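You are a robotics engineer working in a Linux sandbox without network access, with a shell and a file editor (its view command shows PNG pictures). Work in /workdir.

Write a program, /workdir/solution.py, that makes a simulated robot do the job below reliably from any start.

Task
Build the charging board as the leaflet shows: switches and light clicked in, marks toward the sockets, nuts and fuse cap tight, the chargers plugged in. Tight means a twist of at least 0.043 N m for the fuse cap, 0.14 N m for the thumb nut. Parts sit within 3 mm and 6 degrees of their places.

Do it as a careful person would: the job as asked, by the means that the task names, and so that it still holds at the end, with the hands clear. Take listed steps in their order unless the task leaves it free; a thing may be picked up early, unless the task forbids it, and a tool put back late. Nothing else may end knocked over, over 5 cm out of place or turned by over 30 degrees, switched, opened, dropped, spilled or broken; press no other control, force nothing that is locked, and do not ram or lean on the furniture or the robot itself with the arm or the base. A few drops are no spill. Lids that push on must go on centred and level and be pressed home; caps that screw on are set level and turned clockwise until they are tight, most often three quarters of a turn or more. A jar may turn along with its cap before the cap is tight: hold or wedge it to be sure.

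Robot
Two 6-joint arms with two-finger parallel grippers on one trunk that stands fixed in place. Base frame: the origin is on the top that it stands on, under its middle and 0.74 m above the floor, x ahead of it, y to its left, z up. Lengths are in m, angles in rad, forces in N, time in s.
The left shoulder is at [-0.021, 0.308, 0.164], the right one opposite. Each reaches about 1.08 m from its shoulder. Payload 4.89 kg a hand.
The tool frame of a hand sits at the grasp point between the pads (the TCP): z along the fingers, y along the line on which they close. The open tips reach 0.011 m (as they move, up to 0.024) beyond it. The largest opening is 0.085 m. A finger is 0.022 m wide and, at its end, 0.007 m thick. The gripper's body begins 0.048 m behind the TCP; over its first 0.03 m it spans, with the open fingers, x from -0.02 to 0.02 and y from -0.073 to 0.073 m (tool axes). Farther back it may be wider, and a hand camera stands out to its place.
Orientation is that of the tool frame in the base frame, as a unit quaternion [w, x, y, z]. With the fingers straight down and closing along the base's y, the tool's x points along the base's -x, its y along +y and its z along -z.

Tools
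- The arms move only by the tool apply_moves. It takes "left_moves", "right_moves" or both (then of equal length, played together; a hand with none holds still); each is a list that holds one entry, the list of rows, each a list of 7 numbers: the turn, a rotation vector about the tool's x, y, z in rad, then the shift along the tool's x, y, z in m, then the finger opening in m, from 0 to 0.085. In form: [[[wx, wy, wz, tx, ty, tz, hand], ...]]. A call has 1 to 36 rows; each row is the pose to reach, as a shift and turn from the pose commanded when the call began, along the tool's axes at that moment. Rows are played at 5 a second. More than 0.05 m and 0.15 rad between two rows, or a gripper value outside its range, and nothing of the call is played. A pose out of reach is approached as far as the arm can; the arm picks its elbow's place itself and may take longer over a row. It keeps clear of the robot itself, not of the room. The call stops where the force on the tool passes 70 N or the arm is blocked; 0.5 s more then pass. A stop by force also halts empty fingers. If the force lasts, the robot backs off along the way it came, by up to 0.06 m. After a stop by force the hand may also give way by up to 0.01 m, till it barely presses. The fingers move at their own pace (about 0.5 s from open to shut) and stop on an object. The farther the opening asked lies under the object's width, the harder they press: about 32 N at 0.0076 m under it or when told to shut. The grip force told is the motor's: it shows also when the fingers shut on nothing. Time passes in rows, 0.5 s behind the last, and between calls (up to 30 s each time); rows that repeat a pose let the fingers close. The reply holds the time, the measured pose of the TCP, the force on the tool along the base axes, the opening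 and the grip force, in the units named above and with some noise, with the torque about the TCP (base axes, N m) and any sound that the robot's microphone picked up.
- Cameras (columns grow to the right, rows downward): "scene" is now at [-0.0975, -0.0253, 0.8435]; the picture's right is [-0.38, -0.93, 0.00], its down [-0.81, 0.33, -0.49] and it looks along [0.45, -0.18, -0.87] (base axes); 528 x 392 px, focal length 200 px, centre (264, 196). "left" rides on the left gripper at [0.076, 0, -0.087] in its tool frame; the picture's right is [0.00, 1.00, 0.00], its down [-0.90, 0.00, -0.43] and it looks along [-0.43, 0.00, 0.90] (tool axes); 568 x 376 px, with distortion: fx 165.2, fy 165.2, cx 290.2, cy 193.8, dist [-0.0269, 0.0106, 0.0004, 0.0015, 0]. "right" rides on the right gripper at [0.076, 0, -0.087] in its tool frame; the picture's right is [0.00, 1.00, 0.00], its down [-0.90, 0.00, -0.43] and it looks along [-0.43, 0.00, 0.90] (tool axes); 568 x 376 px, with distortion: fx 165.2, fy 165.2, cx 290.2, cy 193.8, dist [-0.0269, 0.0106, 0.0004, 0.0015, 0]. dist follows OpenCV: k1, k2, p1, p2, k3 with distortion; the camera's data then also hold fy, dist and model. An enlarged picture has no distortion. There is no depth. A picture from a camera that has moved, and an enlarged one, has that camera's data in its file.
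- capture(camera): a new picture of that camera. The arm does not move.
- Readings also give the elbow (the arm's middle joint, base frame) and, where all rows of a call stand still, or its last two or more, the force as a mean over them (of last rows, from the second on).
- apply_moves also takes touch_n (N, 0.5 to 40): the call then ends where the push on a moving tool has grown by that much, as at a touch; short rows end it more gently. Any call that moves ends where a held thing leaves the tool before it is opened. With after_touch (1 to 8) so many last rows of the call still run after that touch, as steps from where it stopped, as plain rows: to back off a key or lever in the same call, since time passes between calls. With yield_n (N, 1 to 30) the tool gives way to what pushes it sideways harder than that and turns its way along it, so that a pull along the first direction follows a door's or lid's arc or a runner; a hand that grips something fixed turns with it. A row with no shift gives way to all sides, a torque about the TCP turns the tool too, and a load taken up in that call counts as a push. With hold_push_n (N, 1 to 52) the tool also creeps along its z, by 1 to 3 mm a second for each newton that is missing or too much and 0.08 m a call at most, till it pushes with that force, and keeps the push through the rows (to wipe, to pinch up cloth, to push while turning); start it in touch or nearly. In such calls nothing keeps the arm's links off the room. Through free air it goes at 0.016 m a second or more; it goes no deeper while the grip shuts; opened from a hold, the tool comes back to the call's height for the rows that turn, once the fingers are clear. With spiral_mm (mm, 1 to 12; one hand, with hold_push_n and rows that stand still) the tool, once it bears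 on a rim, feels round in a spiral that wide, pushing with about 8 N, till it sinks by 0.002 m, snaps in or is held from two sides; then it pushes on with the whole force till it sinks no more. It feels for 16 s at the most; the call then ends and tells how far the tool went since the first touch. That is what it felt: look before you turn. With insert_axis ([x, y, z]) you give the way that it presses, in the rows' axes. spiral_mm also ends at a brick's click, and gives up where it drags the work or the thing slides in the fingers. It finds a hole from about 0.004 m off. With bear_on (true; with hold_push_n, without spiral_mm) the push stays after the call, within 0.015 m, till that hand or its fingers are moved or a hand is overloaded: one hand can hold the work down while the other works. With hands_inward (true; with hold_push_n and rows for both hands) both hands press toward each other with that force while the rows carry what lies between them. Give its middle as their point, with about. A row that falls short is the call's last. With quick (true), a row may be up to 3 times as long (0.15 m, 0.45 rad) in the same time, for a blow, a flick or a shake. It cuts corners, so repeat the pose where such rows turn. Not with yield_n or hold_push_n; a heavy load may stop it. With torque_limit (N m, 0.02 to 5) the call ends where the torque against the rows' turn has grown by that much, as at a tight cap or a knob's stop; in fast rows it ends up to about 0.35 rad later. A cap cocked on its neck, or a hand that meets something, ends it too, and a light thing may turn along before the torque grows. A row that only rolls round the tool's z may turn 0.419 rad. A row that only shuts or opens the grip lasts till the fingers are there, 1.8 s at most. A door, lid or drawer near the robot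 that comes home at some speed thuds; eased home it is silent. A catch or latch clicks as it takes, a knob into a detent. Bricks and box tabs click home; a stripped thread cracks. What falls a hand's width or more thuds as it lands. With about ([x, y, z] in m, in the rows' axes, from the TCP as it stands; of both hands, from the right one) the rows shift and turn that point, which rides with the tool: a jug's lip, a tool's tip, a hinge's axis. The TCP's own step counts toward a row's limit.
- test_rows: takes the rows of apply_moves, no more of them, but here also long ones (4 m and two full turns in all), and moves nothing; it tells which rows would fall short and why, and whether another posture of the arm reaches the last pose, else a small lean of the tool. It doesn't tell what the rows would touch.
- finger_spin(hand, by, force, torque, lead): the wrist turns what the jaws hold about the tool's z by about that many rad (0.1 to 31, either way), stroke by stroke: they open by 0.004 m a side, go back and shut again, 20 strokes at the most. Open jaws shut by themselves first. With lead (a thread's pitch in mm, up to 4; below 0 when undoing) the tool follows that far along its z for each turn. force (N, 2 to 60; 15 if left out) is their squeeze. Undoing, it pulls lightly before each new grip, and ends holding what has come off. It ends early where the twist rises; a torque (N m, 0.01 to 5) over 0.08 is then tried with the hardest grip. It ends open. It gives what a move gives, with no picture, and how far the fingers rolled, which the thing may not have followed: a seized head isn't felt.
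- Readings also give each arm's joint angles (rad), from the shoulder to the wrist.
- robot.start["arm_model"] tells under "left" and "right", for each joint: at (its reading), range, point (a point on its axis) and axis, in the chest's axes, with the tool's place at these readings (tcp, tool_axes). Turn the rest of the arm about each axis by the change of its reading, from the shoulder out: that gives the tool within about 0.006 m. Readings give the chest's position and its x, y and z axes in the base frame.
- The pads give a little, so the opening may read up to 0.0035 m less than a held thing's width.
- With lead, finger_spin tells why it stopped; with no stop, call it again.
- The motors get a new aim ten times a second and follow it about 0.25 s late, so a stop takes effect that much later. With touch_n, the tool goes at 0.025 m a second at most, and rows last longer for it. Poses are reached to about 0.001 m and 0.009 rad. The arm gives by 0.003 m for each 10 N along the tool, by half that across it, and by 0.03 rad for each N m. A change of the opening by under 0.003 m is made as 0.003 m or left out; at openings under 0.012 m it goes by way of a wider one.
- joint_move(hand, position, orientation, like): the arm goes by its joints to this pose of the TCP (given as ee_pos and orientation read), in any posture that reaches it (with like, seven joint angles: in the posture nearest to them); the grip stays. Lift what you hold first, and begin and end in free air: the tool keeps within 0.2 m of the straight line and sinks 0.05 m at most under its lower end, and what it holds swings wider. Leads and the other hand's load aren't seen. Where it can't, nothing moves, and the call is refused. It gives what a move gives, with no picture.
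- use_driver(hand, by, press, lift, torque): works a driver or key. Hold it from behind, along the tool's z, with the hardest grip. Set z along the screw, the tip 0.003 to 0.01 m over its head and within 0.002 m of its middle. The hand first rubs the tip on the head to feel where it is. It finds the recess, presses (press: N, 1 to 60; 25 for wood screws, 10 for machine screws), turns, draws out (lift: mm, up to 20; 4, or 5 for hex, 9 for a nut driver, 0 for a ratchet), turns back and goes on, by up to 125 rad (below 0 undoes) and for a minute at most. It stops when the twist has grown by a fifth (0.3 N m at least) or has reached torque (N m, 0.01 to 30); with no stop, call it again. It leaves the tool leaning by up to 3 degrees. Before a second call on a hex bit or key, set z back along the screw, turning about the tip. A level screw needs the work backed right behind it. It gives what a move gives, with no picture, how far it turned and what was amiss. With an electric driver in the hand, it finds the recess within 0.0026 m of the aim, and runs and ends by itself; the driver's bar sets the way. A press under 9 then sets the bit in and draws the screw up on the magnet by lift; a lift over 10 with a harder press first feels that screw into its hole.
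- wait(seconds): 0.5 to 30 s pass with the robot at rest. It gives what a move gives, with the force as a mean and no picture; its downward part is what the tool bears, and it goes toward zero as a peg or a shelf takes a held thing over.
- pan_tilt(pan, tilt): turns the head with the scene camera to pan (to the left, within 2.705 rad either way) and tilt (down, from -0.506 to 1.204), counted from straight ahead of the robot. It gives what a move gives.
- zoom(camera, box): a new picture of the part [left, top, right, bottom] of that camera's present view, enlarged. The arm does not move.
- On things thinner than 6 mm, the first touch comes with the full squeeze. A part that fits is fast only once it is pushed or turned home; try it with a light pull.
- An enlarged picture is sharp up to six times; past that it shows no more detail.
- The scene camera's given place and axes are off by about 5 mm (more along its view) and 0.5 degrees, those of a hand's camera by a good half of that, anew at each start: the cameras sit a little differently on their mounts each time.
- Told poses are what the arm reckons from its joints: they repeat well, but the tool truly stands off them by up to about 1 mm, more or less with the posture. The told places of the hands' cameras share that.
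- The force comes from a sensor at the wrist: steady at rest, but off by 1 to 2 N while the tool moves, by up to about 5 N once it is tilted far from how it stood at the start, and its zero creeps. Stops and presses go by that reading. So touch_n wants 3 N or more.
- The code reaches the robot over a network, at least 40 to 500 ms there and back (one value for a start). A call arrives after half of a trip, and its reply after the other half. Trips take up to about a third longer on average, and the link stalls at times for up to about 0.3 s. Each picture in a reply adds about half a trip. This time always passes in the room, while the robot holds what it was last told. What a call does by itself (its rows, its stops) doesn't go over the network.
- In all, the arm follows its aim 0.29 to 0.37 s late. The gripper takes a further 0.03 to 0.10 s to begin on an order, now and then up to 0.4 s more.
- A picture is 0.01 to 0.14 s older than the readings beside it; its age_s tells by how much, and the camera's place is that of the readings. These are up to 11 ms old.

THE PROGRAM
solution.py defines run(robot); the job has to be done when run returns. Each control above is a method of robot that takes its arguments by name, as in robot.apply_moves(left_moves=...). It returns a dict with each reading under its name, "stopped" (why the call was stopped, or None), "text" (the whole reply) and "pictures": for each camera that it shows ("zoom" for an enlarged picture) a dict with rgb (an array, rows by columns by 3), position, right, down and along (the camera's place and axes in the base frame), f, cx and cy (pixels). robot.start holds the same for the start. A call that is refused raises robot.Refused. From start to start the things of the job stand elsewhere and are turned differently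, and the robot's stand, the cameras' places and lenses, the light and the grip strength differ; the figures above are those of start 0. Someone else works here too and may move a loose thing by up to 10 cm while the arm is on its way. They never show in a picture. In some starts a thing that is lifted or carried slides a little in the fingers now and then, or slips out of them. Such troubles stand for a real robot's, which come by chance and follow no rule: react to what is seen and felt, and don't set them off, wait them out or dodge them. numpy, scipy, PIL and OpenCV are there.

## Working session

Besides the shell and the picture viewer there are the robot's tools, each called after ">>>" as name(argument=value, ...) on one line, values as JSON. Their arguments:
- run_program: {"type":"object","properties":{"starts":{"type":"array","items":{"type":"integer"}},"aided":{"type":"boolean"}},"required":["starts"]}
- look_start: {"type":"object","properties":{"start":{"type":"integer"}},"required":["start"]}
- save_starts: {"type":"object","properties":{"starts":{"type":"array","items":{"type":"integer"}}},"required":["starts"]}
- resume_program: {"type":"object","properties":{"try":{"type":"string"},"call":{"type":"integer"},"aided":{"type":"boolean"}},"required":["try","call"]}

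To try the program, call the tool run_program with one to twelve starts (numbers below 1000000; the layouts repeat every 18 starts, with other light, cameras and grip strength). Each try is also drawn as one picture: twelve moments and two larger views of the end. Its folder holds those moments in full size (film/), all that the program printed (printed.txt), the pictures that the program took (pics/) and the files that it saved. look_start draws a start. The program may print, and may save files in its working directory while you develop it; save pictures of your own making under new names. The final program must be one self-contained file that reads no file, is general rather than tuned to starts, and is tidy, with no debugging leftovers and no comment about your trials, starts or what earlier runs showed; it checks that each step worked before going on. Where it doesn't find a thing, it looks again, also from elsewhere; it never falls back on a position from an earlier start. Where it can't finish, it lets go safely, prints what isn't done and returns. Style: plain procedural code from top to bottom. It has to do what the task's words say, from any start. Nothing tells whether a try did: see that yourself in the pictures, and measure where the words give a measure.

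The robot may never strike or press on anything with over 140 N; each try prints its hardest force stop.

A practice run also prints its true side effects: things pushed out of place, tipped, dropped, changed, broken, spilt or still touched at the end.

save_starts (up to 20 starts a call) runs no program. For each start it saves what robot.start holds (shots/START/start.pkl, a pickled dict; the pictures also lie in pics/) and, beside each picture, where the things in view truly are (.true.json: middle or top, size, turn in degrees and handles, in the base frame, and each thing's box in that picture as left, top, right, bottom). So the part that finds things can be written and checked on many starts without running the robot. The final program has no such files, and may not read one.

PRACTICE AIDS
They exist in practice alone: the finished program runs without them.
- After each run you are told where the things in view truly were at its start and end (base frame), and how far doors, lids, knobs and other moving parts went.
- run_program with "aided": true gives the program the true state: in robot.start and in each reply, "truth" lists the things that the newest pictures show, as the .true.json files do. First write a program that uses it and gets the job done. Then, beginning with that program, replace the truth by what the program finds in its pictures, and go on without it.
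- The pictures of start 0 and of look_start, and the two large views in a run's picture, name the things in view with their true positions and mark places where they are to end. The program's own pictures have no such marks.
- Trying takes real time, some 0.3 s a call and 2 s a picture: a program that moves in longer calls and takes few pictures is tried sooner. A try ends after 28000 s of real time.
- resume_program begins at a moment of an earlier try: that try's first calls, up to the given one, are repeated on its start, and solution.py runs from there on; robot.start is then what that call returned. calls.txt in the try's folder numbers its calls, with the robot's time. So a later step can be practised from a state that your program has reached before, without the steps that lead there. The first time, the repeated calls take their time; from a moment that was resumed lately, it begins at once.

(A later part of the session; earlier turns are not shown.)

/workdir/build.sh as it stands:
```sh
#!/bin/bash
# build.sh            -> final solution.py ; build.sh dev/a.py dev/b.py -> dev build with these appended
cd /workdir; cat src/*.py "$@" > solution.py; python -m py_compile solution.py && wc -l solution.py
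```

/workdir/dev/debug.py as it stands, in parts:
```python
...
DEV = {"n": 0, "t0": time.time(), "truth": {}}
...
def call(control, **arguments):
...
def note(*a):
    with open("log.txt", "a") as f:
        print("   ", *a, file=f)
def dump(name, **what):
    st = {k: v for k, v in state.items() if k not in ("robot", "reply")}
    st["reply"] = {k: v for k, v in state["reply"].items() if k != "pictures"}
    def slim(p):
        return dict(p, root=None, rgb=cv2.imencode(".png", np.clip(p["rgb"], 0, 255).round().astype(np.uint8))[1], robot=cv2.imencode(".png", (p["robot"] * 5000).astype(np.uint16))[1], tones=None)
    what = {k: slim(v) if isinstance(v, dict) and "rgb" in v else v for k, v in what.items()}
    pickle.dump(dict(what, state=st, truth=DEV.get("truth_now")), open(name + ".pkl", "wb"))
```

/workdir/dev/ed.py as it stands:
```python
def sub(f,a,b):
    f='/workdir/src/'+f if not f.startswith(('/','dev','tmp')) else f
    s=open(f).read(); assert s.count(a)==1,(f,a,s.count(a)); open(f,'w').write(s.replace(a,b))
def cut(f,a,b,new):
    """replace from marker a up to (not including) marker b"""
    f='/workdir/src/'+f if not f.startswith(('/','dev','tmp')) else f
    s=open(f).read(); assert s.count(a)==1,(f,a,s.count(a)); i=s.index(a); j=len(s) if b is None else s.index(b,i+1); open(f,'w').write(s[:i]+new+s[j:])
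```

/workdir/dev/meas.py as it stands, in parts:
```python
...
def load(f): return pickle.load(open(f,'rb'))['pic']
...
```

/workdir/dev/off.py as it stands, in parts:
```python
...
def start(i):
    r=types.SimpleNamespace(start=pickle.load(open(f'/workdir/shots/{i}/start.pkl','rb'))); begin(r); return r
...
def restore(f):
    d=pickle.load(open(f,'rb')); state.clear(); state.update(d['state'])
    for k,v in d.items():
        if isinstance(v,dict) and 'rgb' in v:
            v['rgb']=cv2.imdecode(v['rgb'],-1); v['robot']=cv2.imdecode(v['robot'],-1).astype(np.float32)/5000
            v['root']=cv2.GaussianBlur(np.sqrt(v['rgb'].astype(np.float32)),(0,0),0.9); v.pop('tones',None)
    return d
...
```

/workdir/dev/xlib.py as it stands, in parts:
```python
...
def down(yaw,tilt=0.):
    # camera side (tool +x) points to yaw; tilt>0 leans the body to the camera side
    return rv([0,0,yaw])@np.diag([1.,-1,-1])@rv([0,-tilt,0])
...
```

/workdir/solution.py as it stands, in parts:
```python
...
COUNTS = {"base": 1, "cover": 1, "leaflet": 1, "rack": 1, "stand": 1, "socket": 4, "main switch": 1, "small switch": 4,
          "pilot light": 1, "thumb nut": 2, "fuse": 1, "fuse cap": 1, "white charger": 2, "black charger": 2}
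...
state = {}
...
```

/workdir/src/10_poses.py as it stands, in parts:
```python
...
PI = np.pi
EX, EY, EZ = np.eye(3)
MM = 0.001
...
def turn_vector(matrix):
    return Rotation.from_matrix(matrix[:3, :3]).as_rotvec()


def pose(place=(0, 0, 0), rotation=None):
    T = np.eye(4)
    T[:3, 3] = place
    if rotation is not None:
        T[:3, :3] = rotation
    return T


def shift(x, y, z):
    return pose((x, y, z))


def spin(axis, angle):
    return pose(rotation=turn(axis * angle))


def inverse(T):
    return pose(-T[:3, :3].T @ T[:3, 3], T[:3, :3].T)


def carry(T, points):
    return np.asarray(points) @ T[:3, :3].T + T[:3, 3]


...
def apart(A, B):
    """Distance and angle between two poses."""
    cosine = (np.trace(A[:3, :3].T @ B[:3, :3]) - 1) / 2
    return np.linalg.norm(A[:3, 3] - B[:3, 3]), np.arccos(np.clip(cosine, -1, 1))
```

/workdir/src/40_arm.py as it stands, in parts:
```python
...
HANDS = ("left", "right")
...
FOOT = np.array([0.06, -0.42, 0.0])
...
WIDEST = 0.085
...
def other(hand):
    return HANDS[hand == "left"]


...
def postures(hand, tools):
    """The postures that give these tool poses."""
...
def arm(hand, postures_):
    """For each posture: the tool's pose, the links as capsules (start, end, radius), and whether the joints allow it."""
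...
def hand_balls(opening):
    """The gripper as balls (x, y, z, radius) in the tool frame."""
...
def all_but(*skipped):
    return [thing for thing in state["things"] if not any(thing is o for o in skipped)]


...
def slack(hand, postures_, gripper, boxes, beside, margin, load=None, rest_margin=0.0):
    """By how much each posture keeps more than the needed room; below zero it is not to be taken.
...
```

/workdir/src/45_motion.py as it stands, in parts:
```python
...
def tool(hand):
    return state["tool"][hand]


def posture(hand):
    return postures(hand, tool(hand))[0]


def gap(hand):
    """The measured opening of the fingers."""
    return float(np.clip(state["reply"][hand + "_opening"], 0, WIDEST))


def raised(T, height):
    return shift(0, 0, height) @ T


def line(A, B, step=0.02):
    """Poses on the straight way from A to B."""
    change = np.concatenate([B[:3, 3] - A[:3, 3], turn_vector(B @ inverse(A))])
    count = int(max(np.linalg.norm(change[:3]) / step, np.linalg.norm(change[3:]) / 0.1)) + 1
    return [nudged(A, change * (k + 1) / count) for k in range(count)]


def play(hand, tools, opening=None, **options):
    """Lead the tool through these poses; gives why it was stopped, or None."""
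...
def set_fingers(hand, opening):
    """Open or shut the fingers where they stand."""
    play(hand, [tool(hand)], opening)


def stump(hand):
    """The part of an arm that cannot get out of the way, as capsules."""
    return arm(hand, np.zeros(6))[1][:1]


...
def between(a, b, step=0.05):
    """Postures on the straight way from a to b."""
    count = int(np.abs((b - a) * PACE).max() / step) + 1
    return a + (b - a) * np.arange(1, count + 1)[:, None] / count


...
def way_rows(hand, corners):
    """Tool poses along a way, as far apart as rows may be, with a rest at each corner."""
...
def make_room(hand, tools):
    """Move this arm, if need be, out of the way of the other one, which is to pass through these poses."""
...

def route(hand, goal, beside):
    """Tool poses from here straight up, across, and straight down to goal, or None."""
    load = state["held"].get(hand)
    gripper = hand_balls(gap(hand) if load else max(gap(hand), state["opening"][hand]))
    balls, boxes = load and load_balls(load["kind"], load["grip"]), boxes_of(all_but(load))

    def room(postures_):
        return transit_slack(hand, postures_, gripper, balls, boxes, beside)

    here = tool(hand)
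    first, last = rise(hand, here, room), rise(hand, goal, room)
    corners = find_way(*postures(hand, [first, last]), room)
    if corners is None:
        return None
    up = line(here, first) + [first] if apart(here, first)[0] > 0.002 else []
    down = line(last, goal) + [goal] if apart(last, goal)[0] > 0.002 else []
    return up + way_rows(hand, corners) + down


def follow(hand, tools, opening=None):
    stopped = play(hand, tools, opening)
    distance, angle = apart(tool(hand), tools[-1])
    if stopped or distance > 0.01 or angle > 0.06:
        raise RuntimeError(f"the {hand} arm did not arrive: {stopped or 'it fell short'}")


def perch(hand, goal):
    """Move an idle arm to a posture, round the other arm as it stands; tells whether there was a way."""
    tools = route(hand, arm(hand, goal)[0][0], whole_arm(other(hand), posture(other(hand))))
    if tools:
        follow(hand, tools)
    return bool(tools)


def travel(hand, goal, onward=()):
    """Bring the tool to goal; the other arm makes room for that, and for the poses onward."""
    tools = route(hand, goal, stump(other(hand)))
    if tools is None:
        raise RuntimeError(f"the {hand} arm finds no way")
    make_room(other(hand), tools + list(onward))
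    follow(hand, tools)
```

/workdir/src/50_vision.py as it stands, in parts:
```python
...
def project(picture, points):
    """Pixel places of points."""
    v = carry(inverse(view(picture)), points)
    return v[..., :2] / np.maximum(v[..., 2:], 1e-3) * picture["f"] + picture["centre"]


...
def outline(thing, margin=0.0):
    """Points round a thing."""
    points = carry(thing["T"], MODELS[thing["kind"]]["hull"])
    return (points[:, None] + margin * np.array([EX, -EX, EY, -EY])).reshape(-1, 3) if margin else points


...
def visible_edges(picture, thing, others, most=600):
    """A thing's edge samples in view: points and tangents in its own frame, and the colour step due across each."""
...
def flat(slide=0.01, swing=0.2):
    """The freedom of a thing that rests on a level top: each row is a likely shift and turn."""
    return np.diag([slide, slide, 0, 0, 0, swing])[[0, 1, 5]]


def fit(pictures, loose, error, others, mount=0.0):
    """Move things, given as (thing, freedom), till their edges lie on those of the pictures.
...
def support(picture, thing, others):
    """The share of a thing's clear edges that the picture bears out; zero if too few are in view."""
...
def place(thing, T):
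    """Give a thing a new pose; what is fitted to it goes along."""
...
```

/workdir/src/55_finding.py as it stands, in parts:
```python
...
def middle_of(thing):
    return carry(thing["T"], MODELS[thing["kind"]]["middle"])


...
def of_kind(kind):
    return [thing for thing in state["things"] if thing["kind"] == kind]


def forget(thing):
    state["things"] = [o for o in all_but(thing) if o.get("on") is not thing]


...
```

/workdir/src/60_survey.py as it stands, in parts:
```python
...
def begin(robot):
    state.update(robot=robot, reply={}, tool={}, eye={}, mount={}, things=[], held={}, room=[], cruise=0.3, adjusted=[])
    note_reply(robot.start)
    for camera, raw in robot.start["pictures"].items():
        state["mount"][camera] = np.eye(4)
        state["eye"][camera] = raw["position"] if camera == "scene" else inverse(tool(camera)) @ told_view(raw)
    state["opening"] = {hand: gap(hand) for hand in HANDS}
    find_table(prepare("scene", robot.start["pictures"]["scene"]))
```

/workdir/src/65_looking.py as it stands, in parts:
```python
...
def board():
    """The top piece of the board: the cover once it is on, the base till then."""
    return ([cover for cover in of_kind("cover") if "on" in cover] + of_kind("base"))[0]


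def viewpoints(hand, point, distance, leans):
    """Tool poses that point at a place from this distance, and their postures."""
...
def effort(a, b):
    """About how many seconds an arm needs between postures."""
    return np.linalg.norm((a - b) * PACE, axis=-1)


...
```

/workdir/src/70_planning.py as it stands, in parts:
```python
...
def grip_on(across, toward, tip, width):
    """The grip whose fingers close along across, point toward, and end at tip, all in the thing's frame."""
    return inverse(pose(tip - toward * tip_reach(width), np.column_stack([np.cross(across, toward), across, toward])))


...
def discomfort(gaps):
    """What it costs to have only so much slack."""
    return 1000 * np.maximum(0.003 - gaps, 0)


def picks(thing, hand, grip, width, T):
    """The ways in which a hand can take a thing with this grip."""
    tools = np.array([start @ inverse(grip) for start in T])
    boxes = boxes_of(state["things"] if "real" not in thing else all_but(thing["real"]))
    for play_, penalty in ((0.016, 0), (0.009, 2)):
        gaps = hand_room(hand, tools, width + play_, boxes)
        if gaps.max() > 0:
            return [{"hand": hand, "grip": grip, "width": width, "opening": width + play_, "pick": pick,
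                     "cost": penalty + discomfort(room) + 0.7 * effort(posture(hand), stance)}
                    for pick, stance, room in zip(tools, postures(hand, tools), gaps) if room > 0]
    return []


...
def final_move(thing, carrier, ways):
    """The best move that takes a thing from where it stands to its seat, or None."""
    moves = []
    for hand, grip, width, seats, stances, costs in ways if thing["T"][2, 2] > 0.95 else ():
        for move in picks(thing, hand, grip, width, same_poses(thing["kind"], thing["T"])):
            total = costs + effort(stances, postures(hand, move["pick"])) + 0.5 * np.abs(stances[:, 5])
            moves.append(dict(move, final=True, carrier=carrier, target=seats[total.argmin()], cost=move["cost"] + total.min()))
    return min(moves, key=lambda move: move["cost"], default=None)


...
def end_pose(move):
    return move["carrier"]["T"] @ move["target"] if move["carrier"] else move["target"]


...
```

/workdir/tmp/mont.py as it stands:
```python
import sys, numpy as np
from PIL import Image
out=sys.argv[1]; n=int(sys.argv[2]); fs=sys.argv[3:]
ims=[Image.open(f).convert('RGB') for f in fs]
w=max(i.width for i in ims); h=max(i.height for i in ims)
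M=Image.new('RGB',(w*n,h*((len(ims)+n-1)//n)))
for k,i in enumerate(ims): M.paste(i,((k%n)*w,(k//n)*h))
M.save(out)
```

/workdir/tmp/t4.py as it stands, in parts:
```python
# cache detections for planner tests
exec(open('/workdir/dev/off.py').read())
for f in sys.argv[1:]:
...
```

```bash
cd /workdir; python - <<'EOF'
exec(open('dev/ed.py').read())
sub('70_planning.py','''"cost": penalty + discomfort(room) + 0.7 * effort(posture(hand), stance)}''','''"cost": penalty + discomfort(room) + 0.7 * effort(posture(hand), stance) + 3 * (hand != state["busy"])}''')
sub('70_planning.py','''+ 0.5 * np.abs(stances[:, 5])''','''+ 0.5 * np.abs(stances[:, 5]) + 8 * stances[:, 1]''')
sub('60_survey.py','cruise=0.3, adjusted=[])','cruise=0.3, adjusted=[], busy=None)')
sub('45_motion.py','''    make_room(other(hand), tools + list(onward))
''','''    make_room(other(hand), tools + list(onward))
    state["busy"] = hand
''')
sub('45_motion.py','''def route(hand, goal, beside):
    """Tool poses from here straight up, across, and straight down to goal, or None."""
''','''def route(hand, goal, beside):
    """Tool poses from here straight up and across, to the lowest pose over goal that is fit for travel; or None."""
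''')
sub('45_motion.py','''    down = line(last, goal) + [goal] if apart(last, goal)[0] > 0.002 else []
    return up + way_rows(hand, corners) + down
''','''    return up + way_rows(hand, corners)
''')
cut('45_motion.py','def travel(hand, goal, onward=()):',None,'''def travel(hand, goal):
    """Bring the tool over goal; the other arm makes room for that, and for the way down."""
    tools = route(hand, goal, stump(other(hand)))
    if tools is None:
        raise RuntimeError(f"the {hand} arm finds no way")
    make_room(other(hand), tools + [goal])
    state["busy"] = hand
    follow(hand, tools)


def lower(hand, goal, touch=5.0):
    """Go level till over goal, then gently down to it or to a touch; gives how far above it the tool ended."""
    over = raised(goal, max(tool(hand)[2, 3] - goal[2, 3], 0))
    play(hand, line(tool(hand), over) + line(over, goal) + [goal], touch_n=touch)
    return tool(hand)[2, 3] - goal[2, 3]


def lift(hand, height):
    follow(hand, line(tool(hand), raised(tool(hand), height)))
''')
EOF
cat > src/75_handling.py <<'EOF'


# ---------------------------------------------------------------- taking and setting down

def look_at(thing, move):
    """Bring a hand over a thing, for this move if there is one, and see how the thing lies; gives the hand."""
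    if move:
        hand, goal = move["hand"], raised(move["pick"], 0.03)
    else:
        views = [(effort(stance, posture(hand)) + 5 * T[2, 2], hand, T) for hand in HANDS
                 for T, stance in zip(*viewpoints(hand, middle_of(thing), 0.13, (0, 0.5)))]
        if not views:
            raise RuntimeError(f"no hand gets near the {thing['kind']}")
        _, hand, goal = min(views, key=lambda choice: choice[0])
    if hand not in state["adjusted"]:
        adjust_camera(hand)
    state["opening"][hand] = max(move["opening"], 0.045) if move else WIDEST
    travel(hand, goal)
    if not inspect(hand, thing):
        forget(thing)
        raise RuntimeError(f"the {thing['kind']} is not where it was seen")
    return hand


def take_up(thing, carrier, seat):
    """Grip a thing on its way to its seat; gives the move that it was gripped for."""
    move = plan(thing, carrier, seat)
    for _ in range(4):
        hand = look_at(thing, move)
        move = plan(thing, carrier, seat)
        if not move:
            raise RuntimeError(f"no grip is free on the {thing['kind']}")
        distance, angle = apart(tool(hand), raised(move["pick"], tool(hand)[2, 3] - move["pick"][2, 3]))
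        if move["hand"] == hand and distance < 0.02 and angle < 0.3:
            break
    else:
        raise RuntimeError(f"the {thing['kind']} looks different from each side")
    state["opening"][hand] = move["opening"]
    if lower(hand, move["pick"]) > 0.003:
        raise RuntimeError(f"something is in the way at the {thing['kind']}")
    set_fingers(hand, move["width"] - 0.008)
    if not -0.005 < gap(hand) - move["width"] < 0.002:
        raise RuntimeError(f"the fingers missed the {thing['kind']}")
    grip = move["grip"].copy()
    grip[::2, 3] = (inverse(tool(hand)) @ move["pick"] @ grip)[::2, 3]
    thing.pop("on", None)
    thing.update(grip=grip, T=tool(hand) @ grip)
    state["held"][hand] = thing
    return move


def let_go(hand, play_=0.01):
    """Open the fingers a little."""
    thing = state["held"].pop(hand, None)
    if thing:
        del thing["grip"]
    set_fingers(hand, gap(hand) + play_)


def in_hand(hand, slide, swing):
    """The freedom of a held thing, which may have slid and swung between the pads."""
    return np.diag([max(slide, 0.002), 0.001, slide, 0.003, swing, 0.005]) @ np.kron(np.eye(2), tool(hand)[:3, :3].T)


def sight(hand, move):
    """Look at the held thing and at what it goes onto, and note how both truly lie."""
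    thing, carrier = state["held"][hand], move["carrier"]
    picture = take(hand, np.vstack([outline(thing, 0.015), outline(dict(thing, T=end_pose(move)), 0.035)]))
    others = all_but(thing)
    fit([picture], [(thing, in_hand(hand, 0.0001, 0.004))], 0.002, others)
    if carrier:
        fit([picture], [(carrier, flat())], 0.004, state["things"])
    return picture


def aim(hand, move):
    """The tool's pose with which the held thing is where it is to end."""
    return end_pose(move) @ inverse(state["held"][hand]["grip"])


def set_down(move):
    """Carry the held thing to its resting place and leave it there."""
    hand = move["hand"]
    travel(hand, aim(hand, move))
    sight(hand, move)
    if lower(hand, raised(aim(hand, move), -0.002), 3.0) > 0.006:
        raise RuntimeError("the resting place is taken")
    thing = state["held"][hand]
    let_go(hand, 0.012)
    place(thing, end_pose(move))
EOF
python - <<'EOF'
s=open('/workdir/dev/debug.py').read()
s+='''
def rel(T, to=None):
    L = T if to is None else inverse(to) @ T
    return f"{(L[:3,3]*1e3).round(2)} rot {np.degrees(turn_vector(L)).round(2)}"
def draw(p, things=None):
    im = np.clip(p["rgb"], 0, 255).astype(np.uint8).copy()
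    im = cv2.resize(im, None, fx=1.5, fy=1.5, interpolation=cv2.INTER_CUBIC)
    for t in (state["things"] if things is None else things):
        P, _, st = visible_edges(p, t, state["things"], most=1500)
        for (u, v), s in zip(project(p, carry(t["T"], P)), st):
            cv2.circle(im, (int(round((u + .5) * 1.5 - .5)), int(round((v + .5) * 1.5 - .5))), 0, (0, 255, 0) if np.linalg.norm(s) > 1.5 else (255, 0, 255), -1)
    return im
def show(name, p=None):
    t = time.process_time()
    cv2.imwrite(f"{DEV['n']:04d}_{name}.jpg", draw(DEV["picture"] if p is None else p)[..., ::-1])
_take = take
def take(hand, points):
    DEV["picture"] = _take(hand, points)
    return DEV["picture"]
_inspect = inspect
def inspect(hand, thing):
    before = thing["T"]; st = copy.deepcopy(state["things"])
    ok = _inspect(hand, thing)
    note("inspect", thing["kind"], ok, "at", middle_of(thing), "up", thing["T"][2, :3].round(1), "moved", rel(thing["T"], before), "sup %.2f" % support(DEV["picture"], thing, state["things"]))
    show("inspect"); dump(f"{DEV['n']:04d}_inspect", picture=DEV["picture"], before=st, index=[t is thing for t in state["things"]].index(True))
    return ok
_sight = sight
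def sight(hand, move):
    thing = state["held"][hand]; g = thing["grip"]; c = move["carrier"] and move["carrier"]["T"]; st = copy.deepcopy(state["things"])
    try:
        return _sight(hand, move)
    finally:
        note("sight", thing["kind"], "in hand", rel(thing["grip"] @ inverse(g), None), "sup %.2f" % support(DEV["picture"], thing, state["things"]),
             "" if c is None else "carrier moved " + rel(move["carrier"]["T"], c) + " sup %.2f" % support(DEV["picture"], move["carrier"], state["things"]))
        show("sight"); dump(f"{DEV['n']:04d}_sight", picture=DEV["picture"], before=st, move=move)
_plan = plan
def plan(thing, carrier, seat):
    t = time.process_time(); m = _plan(thing, carrier, seat)
    note("plan", thing["kind"], middle_of(thing), "%.1fs" % (time.process_time() - t), m and (m["hand"], "FINAL" if m["final"] else end_pose(m)[:3, 3].round(3).tolist(), "tilt %.0f" % np.degrees(np.arccos(-m["pick"][2, 2].clip(-1, 1))), "up then %.0f" % end_pose(m)[2, 2], "w %.0f o %.0f cost %.1f" % (m["width"] * 1e3, m["opening"] * 1e3, m["cost"])))
    return m
_adjust = adjust_camera
def adjust_camera(hand):
    _adjust(hand)
    note("mount", hand, rel(state["mount"][hand]), "scene", rel(state["mount"]["scene"]), "base", rel(of_kind("base")[0]["T"]))
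    show("adjust")
_survey = survey
def survey():
    _survey()
    note("survey missing", {k: COUNTS[k] - len(of_kind(k)) for k in COUNTS if len(of_kind(k)) < COUNTS[k]})
    show("survey", state["overview"]); dump(f"{DEV['n']:04d}_survey", picture=state["overview"])
def checkpoint(name):
    st = {k: v for k, v in state.items() if k not in ("robot", "reply")}
    st["overview"] = None if state["adjusted"] else st["overview"]
    st["reply"] = {k: v for k, v in state["reply"].items() if k != "pictures"}
    pickle.dump(dict(state=st, n=DEV["n"], pictures=state["robot"].start["pictures"]), open(f"cp_{name}.pkl", "wb")); note("CHECKPOINT", name, "call", DEV["n"])
def resume(robot, f):
    d = pickle.load(open(f, "rb")); state.update(d["state"]); state["robot"] = robot; DEV["n"] = d["n"]
    robot.start["pictures"] = d["pictures"]
'''
s=s.replace('''st = {k: v for k, v in state.items() if k not in ("robot", "reply")}
    st["reply"] = {k: v for k, v in state["reply"].items() if k != "pictures"}
    def slim''','''st = {k: v for k, v in state.items() if k not in ("robot", "reply", "overview")}
    st["reply"] = {k: v for k, v in state["reply"].items() if k != "pictures"}
    def slim''').replace("tones=None)","tones=None, grain=None)")
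open('/workdir/dev/debug.py','w').write(s)
s=open('/workdir/dev/off.py').read().replace("v.pop('tones',None)","v.pop('tones',None); v.pop('grain',None)")
open('/workdir/dev/off.py','w').write(s)
EOF
cat > dev/e3.py <<'EOF'
def measure(hand, thing, name):
    base = of_kind("base")[0]
    p = take(hand, outline(thing, 0.03))
    fit([p], [(base, flat())], 0.002, all_but(thing))
    fit([p], [(thing, np.diag([0.0002, 0.0002, 0.01, 0.01, 0.01, 0.01]))], 0.005, state["things"])
    note(name, thing["kind"], rel(thing["T"], base["T"]), "sup %.2f" % support(p, thing, state["things"]), "base", rel(base["T"]))
    show(name); dump(f"{DEV['n']:04d}_{name}", picture=p)
def trial(kind, x, y):
    base = of_kind("base")[0]
    seat = shift(x * MM, y * MM, 0.010)
    thing = min([t for t in of_kind(kind) if "on" not in t], key=lambda t: np.linalg.norm(t["T"][:3, 3] - base["T"][:3, 3]))
    while True:
        move = take_up(thing, base, seat)
        if move["final"]: break
        set_down(move)
    hand = move["hand"]
    travel(hand, aim(hand, move)); sight(hand, move)
    lower(hand, raised(aim(hand, move), 0.024 + 0.005)); sight(hand, move)
    lower(hand, raised(aim(hand, move), 0.024 + 0.002)); note("off", rel(thing["T"], end_pose(move)))
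    lower(hand, raised(aim(hand, move), 0.005), 4); note("off", rel(thing["T"], end_pose(move)))
    if (thing["T"] - end_pose(move))[2, 3] > 0.02:
        play(hand, [tool(hand)] * 5, hold_push_n=8, spiral_mm=3); note("off", rel(thing["T"], end_pose(move)))
    let_go(hand)
    lift(hand, 0.05); place(thing, raised(end_pose(move), 0.002)); thing["on"] = base
    measure(hand, thing, "dropped")
    opening = 0.0 if kind == "pilot light" else 0.02 if kind == "socket" else 0.033
    top = 0.035 if kind == "pilot light" else 0.030
    P = end_pose(move) @ inverse(grip_on(inverse(move["grip"])[:3, 1] if kind in ("socket", "pilot light") else EY * np.sign(inverse(move["grip"])[:3, 1].sum()), -EZ, top * EZ, opening))
    state["opening"][hand] = opening
    travel(hand, P)
    lower(hand, raised(P, -0.01), 3); note("touch", rel(tool(hand), P))
    for f in (5, 10, 15, 20, 30):
        play(hand, [tool(hand)] * 5, hold_push_n=f); note("push", f, rel(tool(hand), P))
    lift(hand, 0.05); set_fingers(hand, 0.06)
    measure(hand, thing, "pressed")
def run(robot):
    begin(robot); survey(); checkpoint("survey")
    for kind, x, y in (("socket", -60, 33), ("main switch", -112, -37), ("small switch", -60, -37), ("pilot light", -157, -45)):
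        trial(kind, x, y); checkpoint(kind.replace(" ", "_"))
EOF
./build.sh dev/debug.py dev/e3.py
```

```text
1694 solution.py
```

>>> run_program(starts=[5,8], aided=true)

```text
start 5: the program crashed; ended at 49 s after 20 calls; force stops 0; side effects: none; picture: runs/011_start5/film.png
truly, at the start (base frame, m): charging board base middle [0.365, -0.344, 0.026], turned -45.0 degrees; socket module middle [0.349, 0.006, 0.015], turned -136.0 degrees; socket module middle [0.122, -0.135, 0.015], turned 121.0 degrees; socket module middle [0.092, -0.255, 0.015], turned 175.0 degrees; socket module middle [0.204, -0.427, 0.015], turned -24.0 degrees; board cover middle [0.5, -0.19, 0.011], turned -44.0 degrees; fuse middle [0.528, -0.494, 0.017], turned -39.0 degrees; small switch middle [0.304, -0.054, 0.011], turned 57.0 degrees; small switch middle [0.167, -0.184, 0.011], turned 160.0 degrees; small switch middle [0.197, 0.084, 0.011], turned -13.0 degrees; small switch middle [0.108, -0.033, 0.011], turned 44.0 degrees; main switch middle [0.254, -0.139, 0.017], turned 64.0 degrees; pilot light middle [0.619, -0.366, 0.007], turned -169.0 degrees; thumb nut middle [0.71, -0.387, 0.009], turned 175.0 degrees; thumb nut middle [0.307, -0.449, 0.009], turned -153.0 degrees; fuse cap middle [0.595, -0.476, 0.01], turned 164.0 degrees
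truly, at the end (base frame, m): charging board base middle [0.365, -0.344, 0.026], turned -45.0 degrees; socket module middle [0.349, 0.006, 0.015], turned -136.0 degrees; socket module middle [0.122, -0.135, 0.015], turned 121.0 degrees; socket module middle [0.092, -0.255, 0.015], turned 175.0 degrees; socket module middle [0.204, -0.427, 0.015], turned -24.0 degrees; board cover middle [0.5, -0.19, 0.011], turned -44.0 degrees; fuse middle [0.528, -0.494, 0.017], turned -39.0 degrees; small switch middle [0.304, -0.054, 0.011], turned 57.0 degrees; small switch middle [0.167, -0.184, 0.011], turned 160.0 degrees; small switch middle [0.108, -0.033, 0.011], turned 44.0 degrees; main switch middle [0.254, -0.139, 0.017], turned 64.0 degrees; pilot light middle [0.619, -0.366, 0.007], turned -169.0 degrees; thumb nut middle [0.71, -0.387, 0.009], turned 175.0 degrees; thumb nut middle [0.307, -0.449, 0.009], turned -153.0 degrees; fuse cap middle [0.595, -0.476, 0.01], turned 164.0 degrees; phone charger middle [0.795, -0.383, 0.021], turned 158.0 degrees
Traceback (most recent call last):
  File "solution.py", line 1694, in run
    trial(kind, x, y); checkpoint(kind.replace(" ", "_"))
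    ~~~~~^^^^^^^^^^^^
  File "solution.py", line 1668, in trial
    move = take_up(thing, base, seat)
  File "solution.py", line 1503, in take_up
    hand = look_at(thing, move)
  File "solution.py", line 1492, in look_at
    travel(hand, goal)
    ~~~~~~^^^^^^^^^^^^
  File "solution.py", line 609, in travel
    make_room(other(hand), tools + [goal])
    ~~~~~~~~~^^^^^^^^^^^^^^^^^^^^^^^^^^^^^
  File "solution.py", line 568, in make_room
    raise RuntimeError(f"the {hand} arm cannot make room")
RuntimeError: the right arm cannot make room

start 8: the program crashed; ended at 62 s after 20 calls; force stops 0; side effects: none; picture: runs/011_start8/film.png
truly, at the start (base frame, m): charging board base middle [0.311, -0.278, 0.026], turned -47.0 degrees; socket module middle [0.115, 0.034, 0.015], turned 56.0 degrees; socket module middle [-0.085, -0.238, 0.015], turned 91.0 degrees; socket module middle [0.108, -0.151, 0.015], turned 3.0 degrees; socket module middle [0.274, 0.102, 0.015], turned 32.0 degrees; board cover middle [0.425, -0.151, 0.011], turned -42.0 degrees; fuse middle [0.434, -0.471, 0.017], turned -13.0 degrees; small switch middle [0.131, -0.069, 0.011], turned -83.0 degrees; small switch middle [0.203, -0.017, 0.011], turned 25.0 degrees; small switch middle [0.007, 0.118, 0.011], turned -14.0 degrees; small switch middle [0.098, -0.267, 0.011], turned -105.0 degrees; main switch middle [0.03, -0.107, 0.017], turned -20.0 degrees; pilot light middle [0.741, -0.36, 0.007], turned 178.0 degrees; thumb nut middle [0.37, -0.561, 0.009], turned 114.0 degrees; thumb nut middle [0.39, -0.634, 0.009], turned 120.0 degrees; fuse cap middle [0.709, -0.433, 0.01], turned 110.0 degrees
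truly, at the end (base frame, m): charging board base middle [0.311, -0.278, 0.026], turned -47.0 degrees; socket module middle [0.115, 0.034, 0.015], turned 56.0 degrees; socket module middle [-0.085, -0.238, 0.015], turned 91.0 degrees; socket module middle [0.108, -0.151, 0.015], turned 3.0 degrees; socket module middle [0.274, 0.102, 0.015], turned 32.0 degrees; board cover middle [0.425, -0.151, 0.011], turned -42.0 degrees; fuse middle [0.434, -0.471, 0.017], turned -13.0 degrees; small switch middle [0.131, -0.069, 0.011], turned -83.0 degrees; small switch middle [0.203, -0.017, 0.011], turned 25.0 degrees; small switch middle [0.007, 0.118, 0.011], turned -14.0 degrees; small switch middle [0.098, -0.267, 0.011], turned -105.0 degrees; main switch middle [0.03, -0.107, 0.017], turned -20.0 degrees; pilot light middle [0.741, -0.36, 0.007], turned 178.0 degrees; thumb nut middle [0.37, -0.561, 0.009], turned 114.0 degrees; fuse cap middle [0.709, -0.433, 0.01], turned 110.0 degrees; phone charger middle [0.677, -0.31, 0.021], turned -151.0 degrees
Traceback (most recent call last):
  File "solution.py", line 1694, in run
    trial(kind, x, y); checkpoint(kind.replace(" ", "_"))
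    ~~~~~^^^^^^^^^^^^
  File "solution.py", line 1668, in trial
    move = take_up(thing, base, seat)
  File "solution.py", line 1503, in take_up
    hand = look_at(thing, move)
  File "solution.py", line 1492, in look_at
    travel(hand, goal)
    ~~~~~~^^^^^^^^^^^^
  File "solution.py", line 611, in travel
    follow(hand, tools)
    ~~~~~~^^^^^^^^^^^^^
  File "solution.py", line 590, in follow
    stopped = play(hand, tools, opening)
  File "solution.py", line 465, in play
    stopped = call("apply_moves", **{hand + "_moves": [np.array(rows).tolist()]}, **options)["stopped"]
              ~~~~^^^^^^^^^^^^^^^^^^^^^^^^^^^^^^^^^^^^^^^^^^^^^^^^^^^^^^^^^^^^^^^^^^^^^^^^^^
  File "solution.py", line 1574, in call
    r = _call(control, **arguments)
  File "solution.py", line 426, in call
    return note_reply(getattr(state["robot"], control)(**arguments))
                      ~~~~~~~~~~~~~~~~~~~~~~~~~~~~~~~~^^^^^^^^^^^^^
Refused: row 1 steps farther than a row can; nothing moved
```

```bash
cd /workdir; cut -c1-260 runs/011_start5/log.txt; cut -c1-260 runs/011_start8/log.txt | tail -12; wc -l src/*.py
```

```text
[1] t=1.3 real=1 pan_tilt {'pan': -0.4720014798900086, 'tilt': 1.2}   
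[2] t=4.2 real=4 apply_moves {'left_moves': 10} p=[ 0.4376 -0.0006  0.4999] F=[-0.1, 0.0, 0.0] M=[0.0, -0.02, -0.02] o=0.0853 g=0.2  left joints allow a turn about the tool's z of: [3.491, -2.443]
[3] t=10.9 real=11 apply_moves {'right_moves': 29} p=[-0.4136 -0.7303  0.3502] F=[0.6, 0.4, -0.6] M=[-0.05, 0.07, 0.01] o=0.0853 g=0.1  right joints allow a turn about the tool's z of: [3.665, -2.269]
[4] t=10.9 real=12 capture {'camera': 'scene'}   
[5] t=10.9 real=13 zoom {'camera': 'scene', 'box': [119, 0, 295, 130]}   
[6] t=10.9 real=14 zoom {'camera': 'scene', 'box': [293, 0, 469, 130]}   
[7] t=10.9 real=14 zoom {'camera': 'scene', 'box': [43, 128, 219, 258]}   
[8] t=10.9 real=15 zoom {'camera': 'scene', 'box': [217, 128, 393, 258]}   
[9] t=10.9 real=16 zoom {'camera': 'scene', 'box': [12, 256, 188, 386]}   
[10] t=10.9 real=17 zoom {'camera': 'scene', 'box': [186, 256, 362, 386]}   
[11] t=10.9 real=17 zoom {'camera': 'scene', 'box': [352, 256, 528, 386]}   
[12] t=10.9 real=18 zoom {'camera': 'scene', 'box': [209, 262, 385, 392]}   
    survey missing {}
    CHECKPOINT survey call 12
    plan socket [ 0.2019 -0.4215  0.015 ] 0.1s ('left', 'FINAL', 'tilt 0', 'up then 1', 'w 44 o 60 cost 14.9')
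[13] t=38.8 real=62 apply_moves {'left_moves': 11} p=[ 0.2774 -0.2525  0.1801] F=[-0.1, 0.0, 0.2] M=[-0.01, -0.01, 0.0] o=0.0853 g=0.0  left joints allow a turn about the tool's z of: [3.491, -2.443]
[14] t=38.8 real=63 zoom {'camera': 'left', 'box': [135, 103, 445, 308]}   
[15] t=42.7 real=67 apply_moves {'left_moves': 14} p=[ 0.4829 -0.3615  0.1635] F=[2.0, -0.8, -1.6] M=[0.01, 0.32, -0.1] o=0.0853 g=0.0  left joints allow a turn about the tool's z of: [4.887, -1.047]
[16] t=42.7 real=68 zoom {'camera': 'left', 'box': [227, 96, 507, 281]}   
[17] t=45.7 real=71 apply_moves {'left_moves': 10} p=[ 0.4229 -0.303   0.1646] F=[2.6, -0.9, -1.5] M=[0.05, 0.4, -0.12] o=0.0853 g=0.1  left joints allow a turn about the tool's z of: [5.934, -0.175]
[18] t=45.7 real=72 zoom {'camera': 'left', 'box': [34, 0, 461, 283]}   
[19] t=49.1 real=76 apply_moves {'left_moves': 12} p=[ 0.2425 -0.3121  0.1636] F=[-2.4, 1.2, 1.3] M=[-0.23, -0.3, -0.17] o=0.0853 g=0.0  left joints allow a turn about the tool's z of: [5.411, -0.698]
[20] t=49.1 real=77 zoom {'camera': 'left', 'box': [0, 0, 369, 244]}   
    mount left [-1.64  0.26  0.31] rot [-0.13 -0.02  0.12] scene [-0.63 -3.78  4.14] rot [0.03 0.22 0.5 ] base [ 363.55 -342.87   -0.  ] rot [  0.     0.   -45.26]
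    CHECKPOINT survey call 10
    plan socket [ 0.1119 -0.1456  0.015 ] 0.1s ('right', 'FINAL', 'tilt 0', 'up then 1', 'w 44 o 60 cost 9.4')
[11] t=47.1 real=74 apply_moves {'right_moves': 14} p=[ 0.2332 -0.1849  0.1818] F=[0.0, -0.1, 0.0] M=[0.02, -0.02, 0.04] o=0.0851 g=0.1  right joints allow a turn about the tool's z of: [3.491, -2.443]
[12] t=47.1 real=75 zoom {'camera': 'right', 'box': [38, 19, 362, 233]}   
[13] t=50.9 real=80 apply_moves {'right_moves': 14} p=[ 0.3354 -0.3238  0.164 ] F=[-0.4, -0.3, 0.7] M=[0.11, -0.03, 0.03] o=0.0851 g=0.1  right joints allow a turn about the tool's z of: [2.443, -3.491]
[14] t=50.9 real=81 zoom {'camera': 'right', 'box': [225, 0, 568, 227]}   
[15] t=54.9 real=85 apply_moves {'right_moves': 15} p=[ 0.3744 -0.3062  0.1645] F=[-0.8, -0.3, -1.3] M=[0.01, -0.01, -0.01] o=0.0851 g=0.0  right joints allow a turn about the tool's z of: [1.047, -4.887]
[16] t=54.9 real=87 zoom {'camera': 'right', 'box': [180, 73, 486, 276]}   
[17] t=57.9 real=90 apply_moves {'right_moves': 10} p=[ 0.2307 -0.2532  0.1639] F=[-2.1, -1.7, -0.1] M=[0.22, -0.23, -0.1] o=0.0851 g=0.0  right joints allow a turn about the tool's z of: [0.0, -0.873]
[18] t=57.9 real=91 zoom {'camera': 'right', 'box': [208, 0, 568, 238]}   
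    mount right [ 0.86 -0.55 -2.42] rot [-0.04  0.11  0.13] scene [ 3.26  0.22 -1.27] rot [0.03 0.2  0.42] base [ 311.2  -278.26   -0.  ] rot [  0.     0.   -47.27]
[19] t=62.0 real=97 apply_moves {'right_moves': 25} p=[ 0.1997 -0.2391  0.1584] F=[-0.3, -0.6, -0.6] M=[0.08, 0.01, 0.01] o=0.0599 g=0.0  right hand out of reach, approached as far as the arm can: row 12 (row 12: the arm would meet the robot's body; short by 0
   62 src/10_poses.py
  143 src/20_models.py
  195 src/40_arm.py
  222 src/45_motion.py
  236 src/50_vision.py
  245 src/55_finding.py
  114 src/60_survey.py
   76 src/65_looking.py
  181 src/70_planning.py
   90 src/75_handling.py
 1564 total
```

```bash
cd /workdir; tail -1 runs/011_start8/log.txt; tail -8 runs/011_start8/calls.txt | cut -c1-600; python tmp/mont.py tmp/a.png 2 runs/011_start5/0020_adjust.jpg runs/011_start8/0018_adjust.jpg; ls runs/011_start8 runs/011_start8/film
```

```text
[19] t=62.0 real=97 apply_moves {'right_moves': 25} p=[ 0.1997 -0.2391  0.1584] F=[-0.3, -0.6, -0.6] M=[0.08, 0.01, 0.01] o=0.0599 g=0.0  right hand out of reach, approached as far as the arm can: row 12 (row 12: the arm would meet the robot's body; short by 0.004 m and 0.157 rad) | right joints allow a turn about the tool's z of: [1.396, 0.0]
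12 47.2 s zoom
13 50.9 s apply_moves
14 51.0 s zoom
15 54.9 s apply_moves
16 55.0 s zoom
17 57.9 s apply_moves
18 58.1 s zoom
19 62.0 s apply_moves
runs/011_start8:
0010_survey.jpg
0010_survey.pkl
0018_adjust.jpg
calls.txt
cp_survey.pkl
film
film.png
log.txt
pics
printed.txt
solution.py

runs/011_start8/film:
00_0s.png
01_11s.png
02_11s.png
03_17s.png
04_17s.png
05_17s.png
06_47s.png
07_47s.png
08_55s.png
09_62s.png
10_62s.png
11_62s.png
```

View /workdir/tmp/a.png

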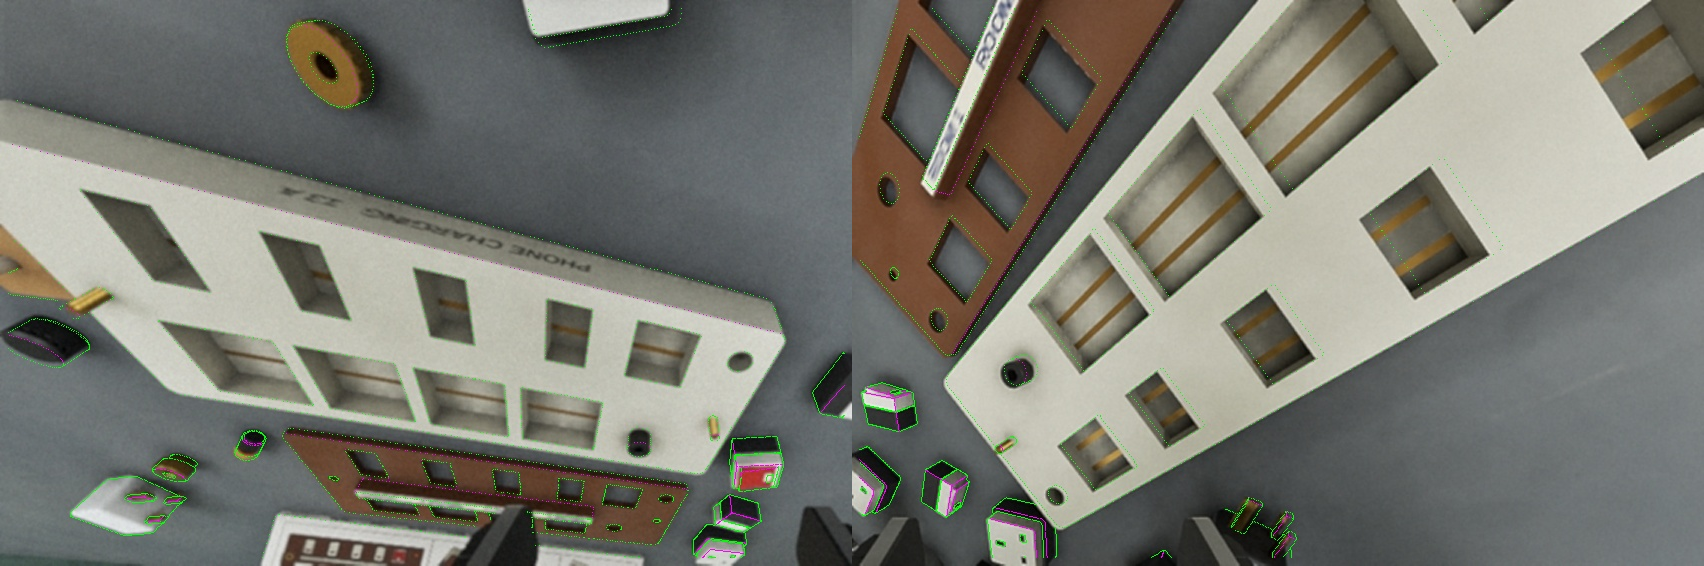

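```bash
cd /workdir; cat >> dev/debug.py <<'EOF'
_fit = fit
def fit(pictures, loose, error, others, mount=0.0):
    if mount and len(pictures) > 1:
        dump(f"{DEV['n']:04d}_bundle", **{f"p{i}": p for i, p in enumerate(pictures)})
    _fit(pictures, loose, error, others, mount)
EOF
cat > dev/e4.py <<'EOF'
def run(robot):
    begin(robot); survey(); adjust_camera("right")
    for i in range(3):
        p = take("right", outline(board(), 0.02)); dump(f"again{i}", p=p); call("wait", seconds=0.5)
    perch("right", np.array([-0.8, 0.45, 0.3, 0, PI / 2, 0])); perch("left", np.array([-2.0, 0.45, 0.4, 0, PI / 2, 0]))
    rng = np.random.default_rng(0); out = []; state["room"] = []
    here = posture("right")
    while len(out) < 260:
        tilt, az, roll = rng.choice([0, 0, rng.uniform(0, 1.1), rng.uniform(0, 1.1), rng.uniform(0, 1.1)]), rng.uniform(-PI, PI), rng.uniform(-PI, PI)
        R = (spin(EZ, az) @ spin(EY, tilt) @ DOWN @ spin(EZ, roll))[:3, :3]
        z = rng.choice([0.03, 0.06, 0.1, 0.16, 0.25]); a = rng.uniform(-1.2, 0)
        rs = np.arange(0.45, -0.1, -0.004)
        tools = np.array([pose(FOOT + (r * np.cos(a), r * np.sin(a), z), R) for r in rs])
        st = postures("right", tools); s = slack("right", st, hand_balls(0.085), [], [], -0.1)
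        if s[0] < 0.005 or s.min() > 0: continue
        k = np.argmax(s < 0)
        if k < 24 or k + 6 > len(rs): continue
        way = between(here, st[k - 22], 0.02)
        if slack("right", way, hand_balls(0.085), [], [], -0.1).min() < 0.005: continue
        lead = list(arm("right", way[np.linspace(0, len(way) - 1, 9).astype(int)[1:]])[0])
        seq = lead + list(tools[k - 21:k + 6]); back = inverse(tool("right"))
        rows = [np.concatenate([turn_vector(back @ T), (back @ T)[:3, 3], [0.085]]).tolist() for T in seq]
        try: text = robot.test_rows(right_moves=[rows])["text"]
        except robot.Refused as e: text = "REFUSED " + str(e)
        out.append((np.array(seq), text))
    pickle.dump(out, open("limits.pkl", "wb"))
EOF
./build.sh dev/debug.py dev/e4.py
```

```text
1686 solution.py
```

>>> run_program(starts=[8], aided=true)

```text
start 8: the program ran to its end; ended at 115 s after 285 calls; force stops 0; side effects: none; picture: runs/012_start8/film.png
truly, at the start (base frame, m): charging board base middle [0.311, -0.278, 0.026], turned -47.0 degrees; socket module middle [0.115, 0.034, 0.015], turned 56.0 degrees; socket module middle [-0.085, -0.238, 0.015], turned 91.0 degrees; socket module middle [0.108, -0.151, 0.015], turned 3.0 degrees; socket module middle [0.274, 0.102, 0.015], turned 32.0 degrees; board cover middle [0.425, -0.151, 0.011], turned -42.0 degrees; fuse middle [0.434, -0.471, 0.017], turned -13.0 degrees; small switch middle [0.131, -0.069, 0.011], turned -83.0 degrees; small switch middle [0.203, -0.017, 0.011], turned 25.0 degrees; small switch middle [0.007, 0.118, 0.011], turned -14.0 degrees; small switch middle [0.098, -0.267, 0.011], turned -105.0 degrees; main switch middle [0.03, -0.107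, 0.017], turned -20.0 degrees; pilot light middle [0.741, -0.36, 0.007], turned 178.0 degrees; thumb nut middle [0.37, -0.561, 0.009], turned 114.0 degrees; thumb nut middle [0.39, -0.634, 0.009], turned 120.0 degrees; fuse cap middle [0.709, -0.433, 0.01], turned 110.0 degrees
truly, at the end (base frame, m): charging board base middle [0.311, -0.278, 0.026], turned -47.0 degrees; socket module middle [0.115, 0.034, 0.015], turned 56.0 degrees; socket module middle [-0.085, -0.238, 0.015], turned 91.0 degrees; socket module middle [0.108, -0.151, 0.015], turned 3.0 degrees; socket module middle [0.274, 0.102, 0.015], turned 32.0 degrees; board cover middle [0.425, -0.151, 0.011], turned -42.0 degrees; fuse middle [0.434, -0.471, 0.017], turned -13.0 degrees; small switch middle [0.131, -0.069, 0.011], turned -83.0 degrees; small switch middle [0.203, -0.017, 0.011], turned 25.0 degrees; small switch middle [0.007, 0.118, 0.011], turned -14.0 degrees; small switch middle [0.098, -0.267, 0.011], turned -105.0 degrees; main switch middle [0.03, -0.107, 0.017], turned -20.0 degrees; pilot light middle [0.741, -0.36, 0.007], turned 178.0 degrees; thumb nut middle [0.37, -0.561, 0.009], turned 114.0 degrees; thumb nut middle [0.39, -0.634, 0.009], turned 120.0 degrees; fuse cap middle [0.709, -0.433, 0.01], turned 110.0 degrees
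```

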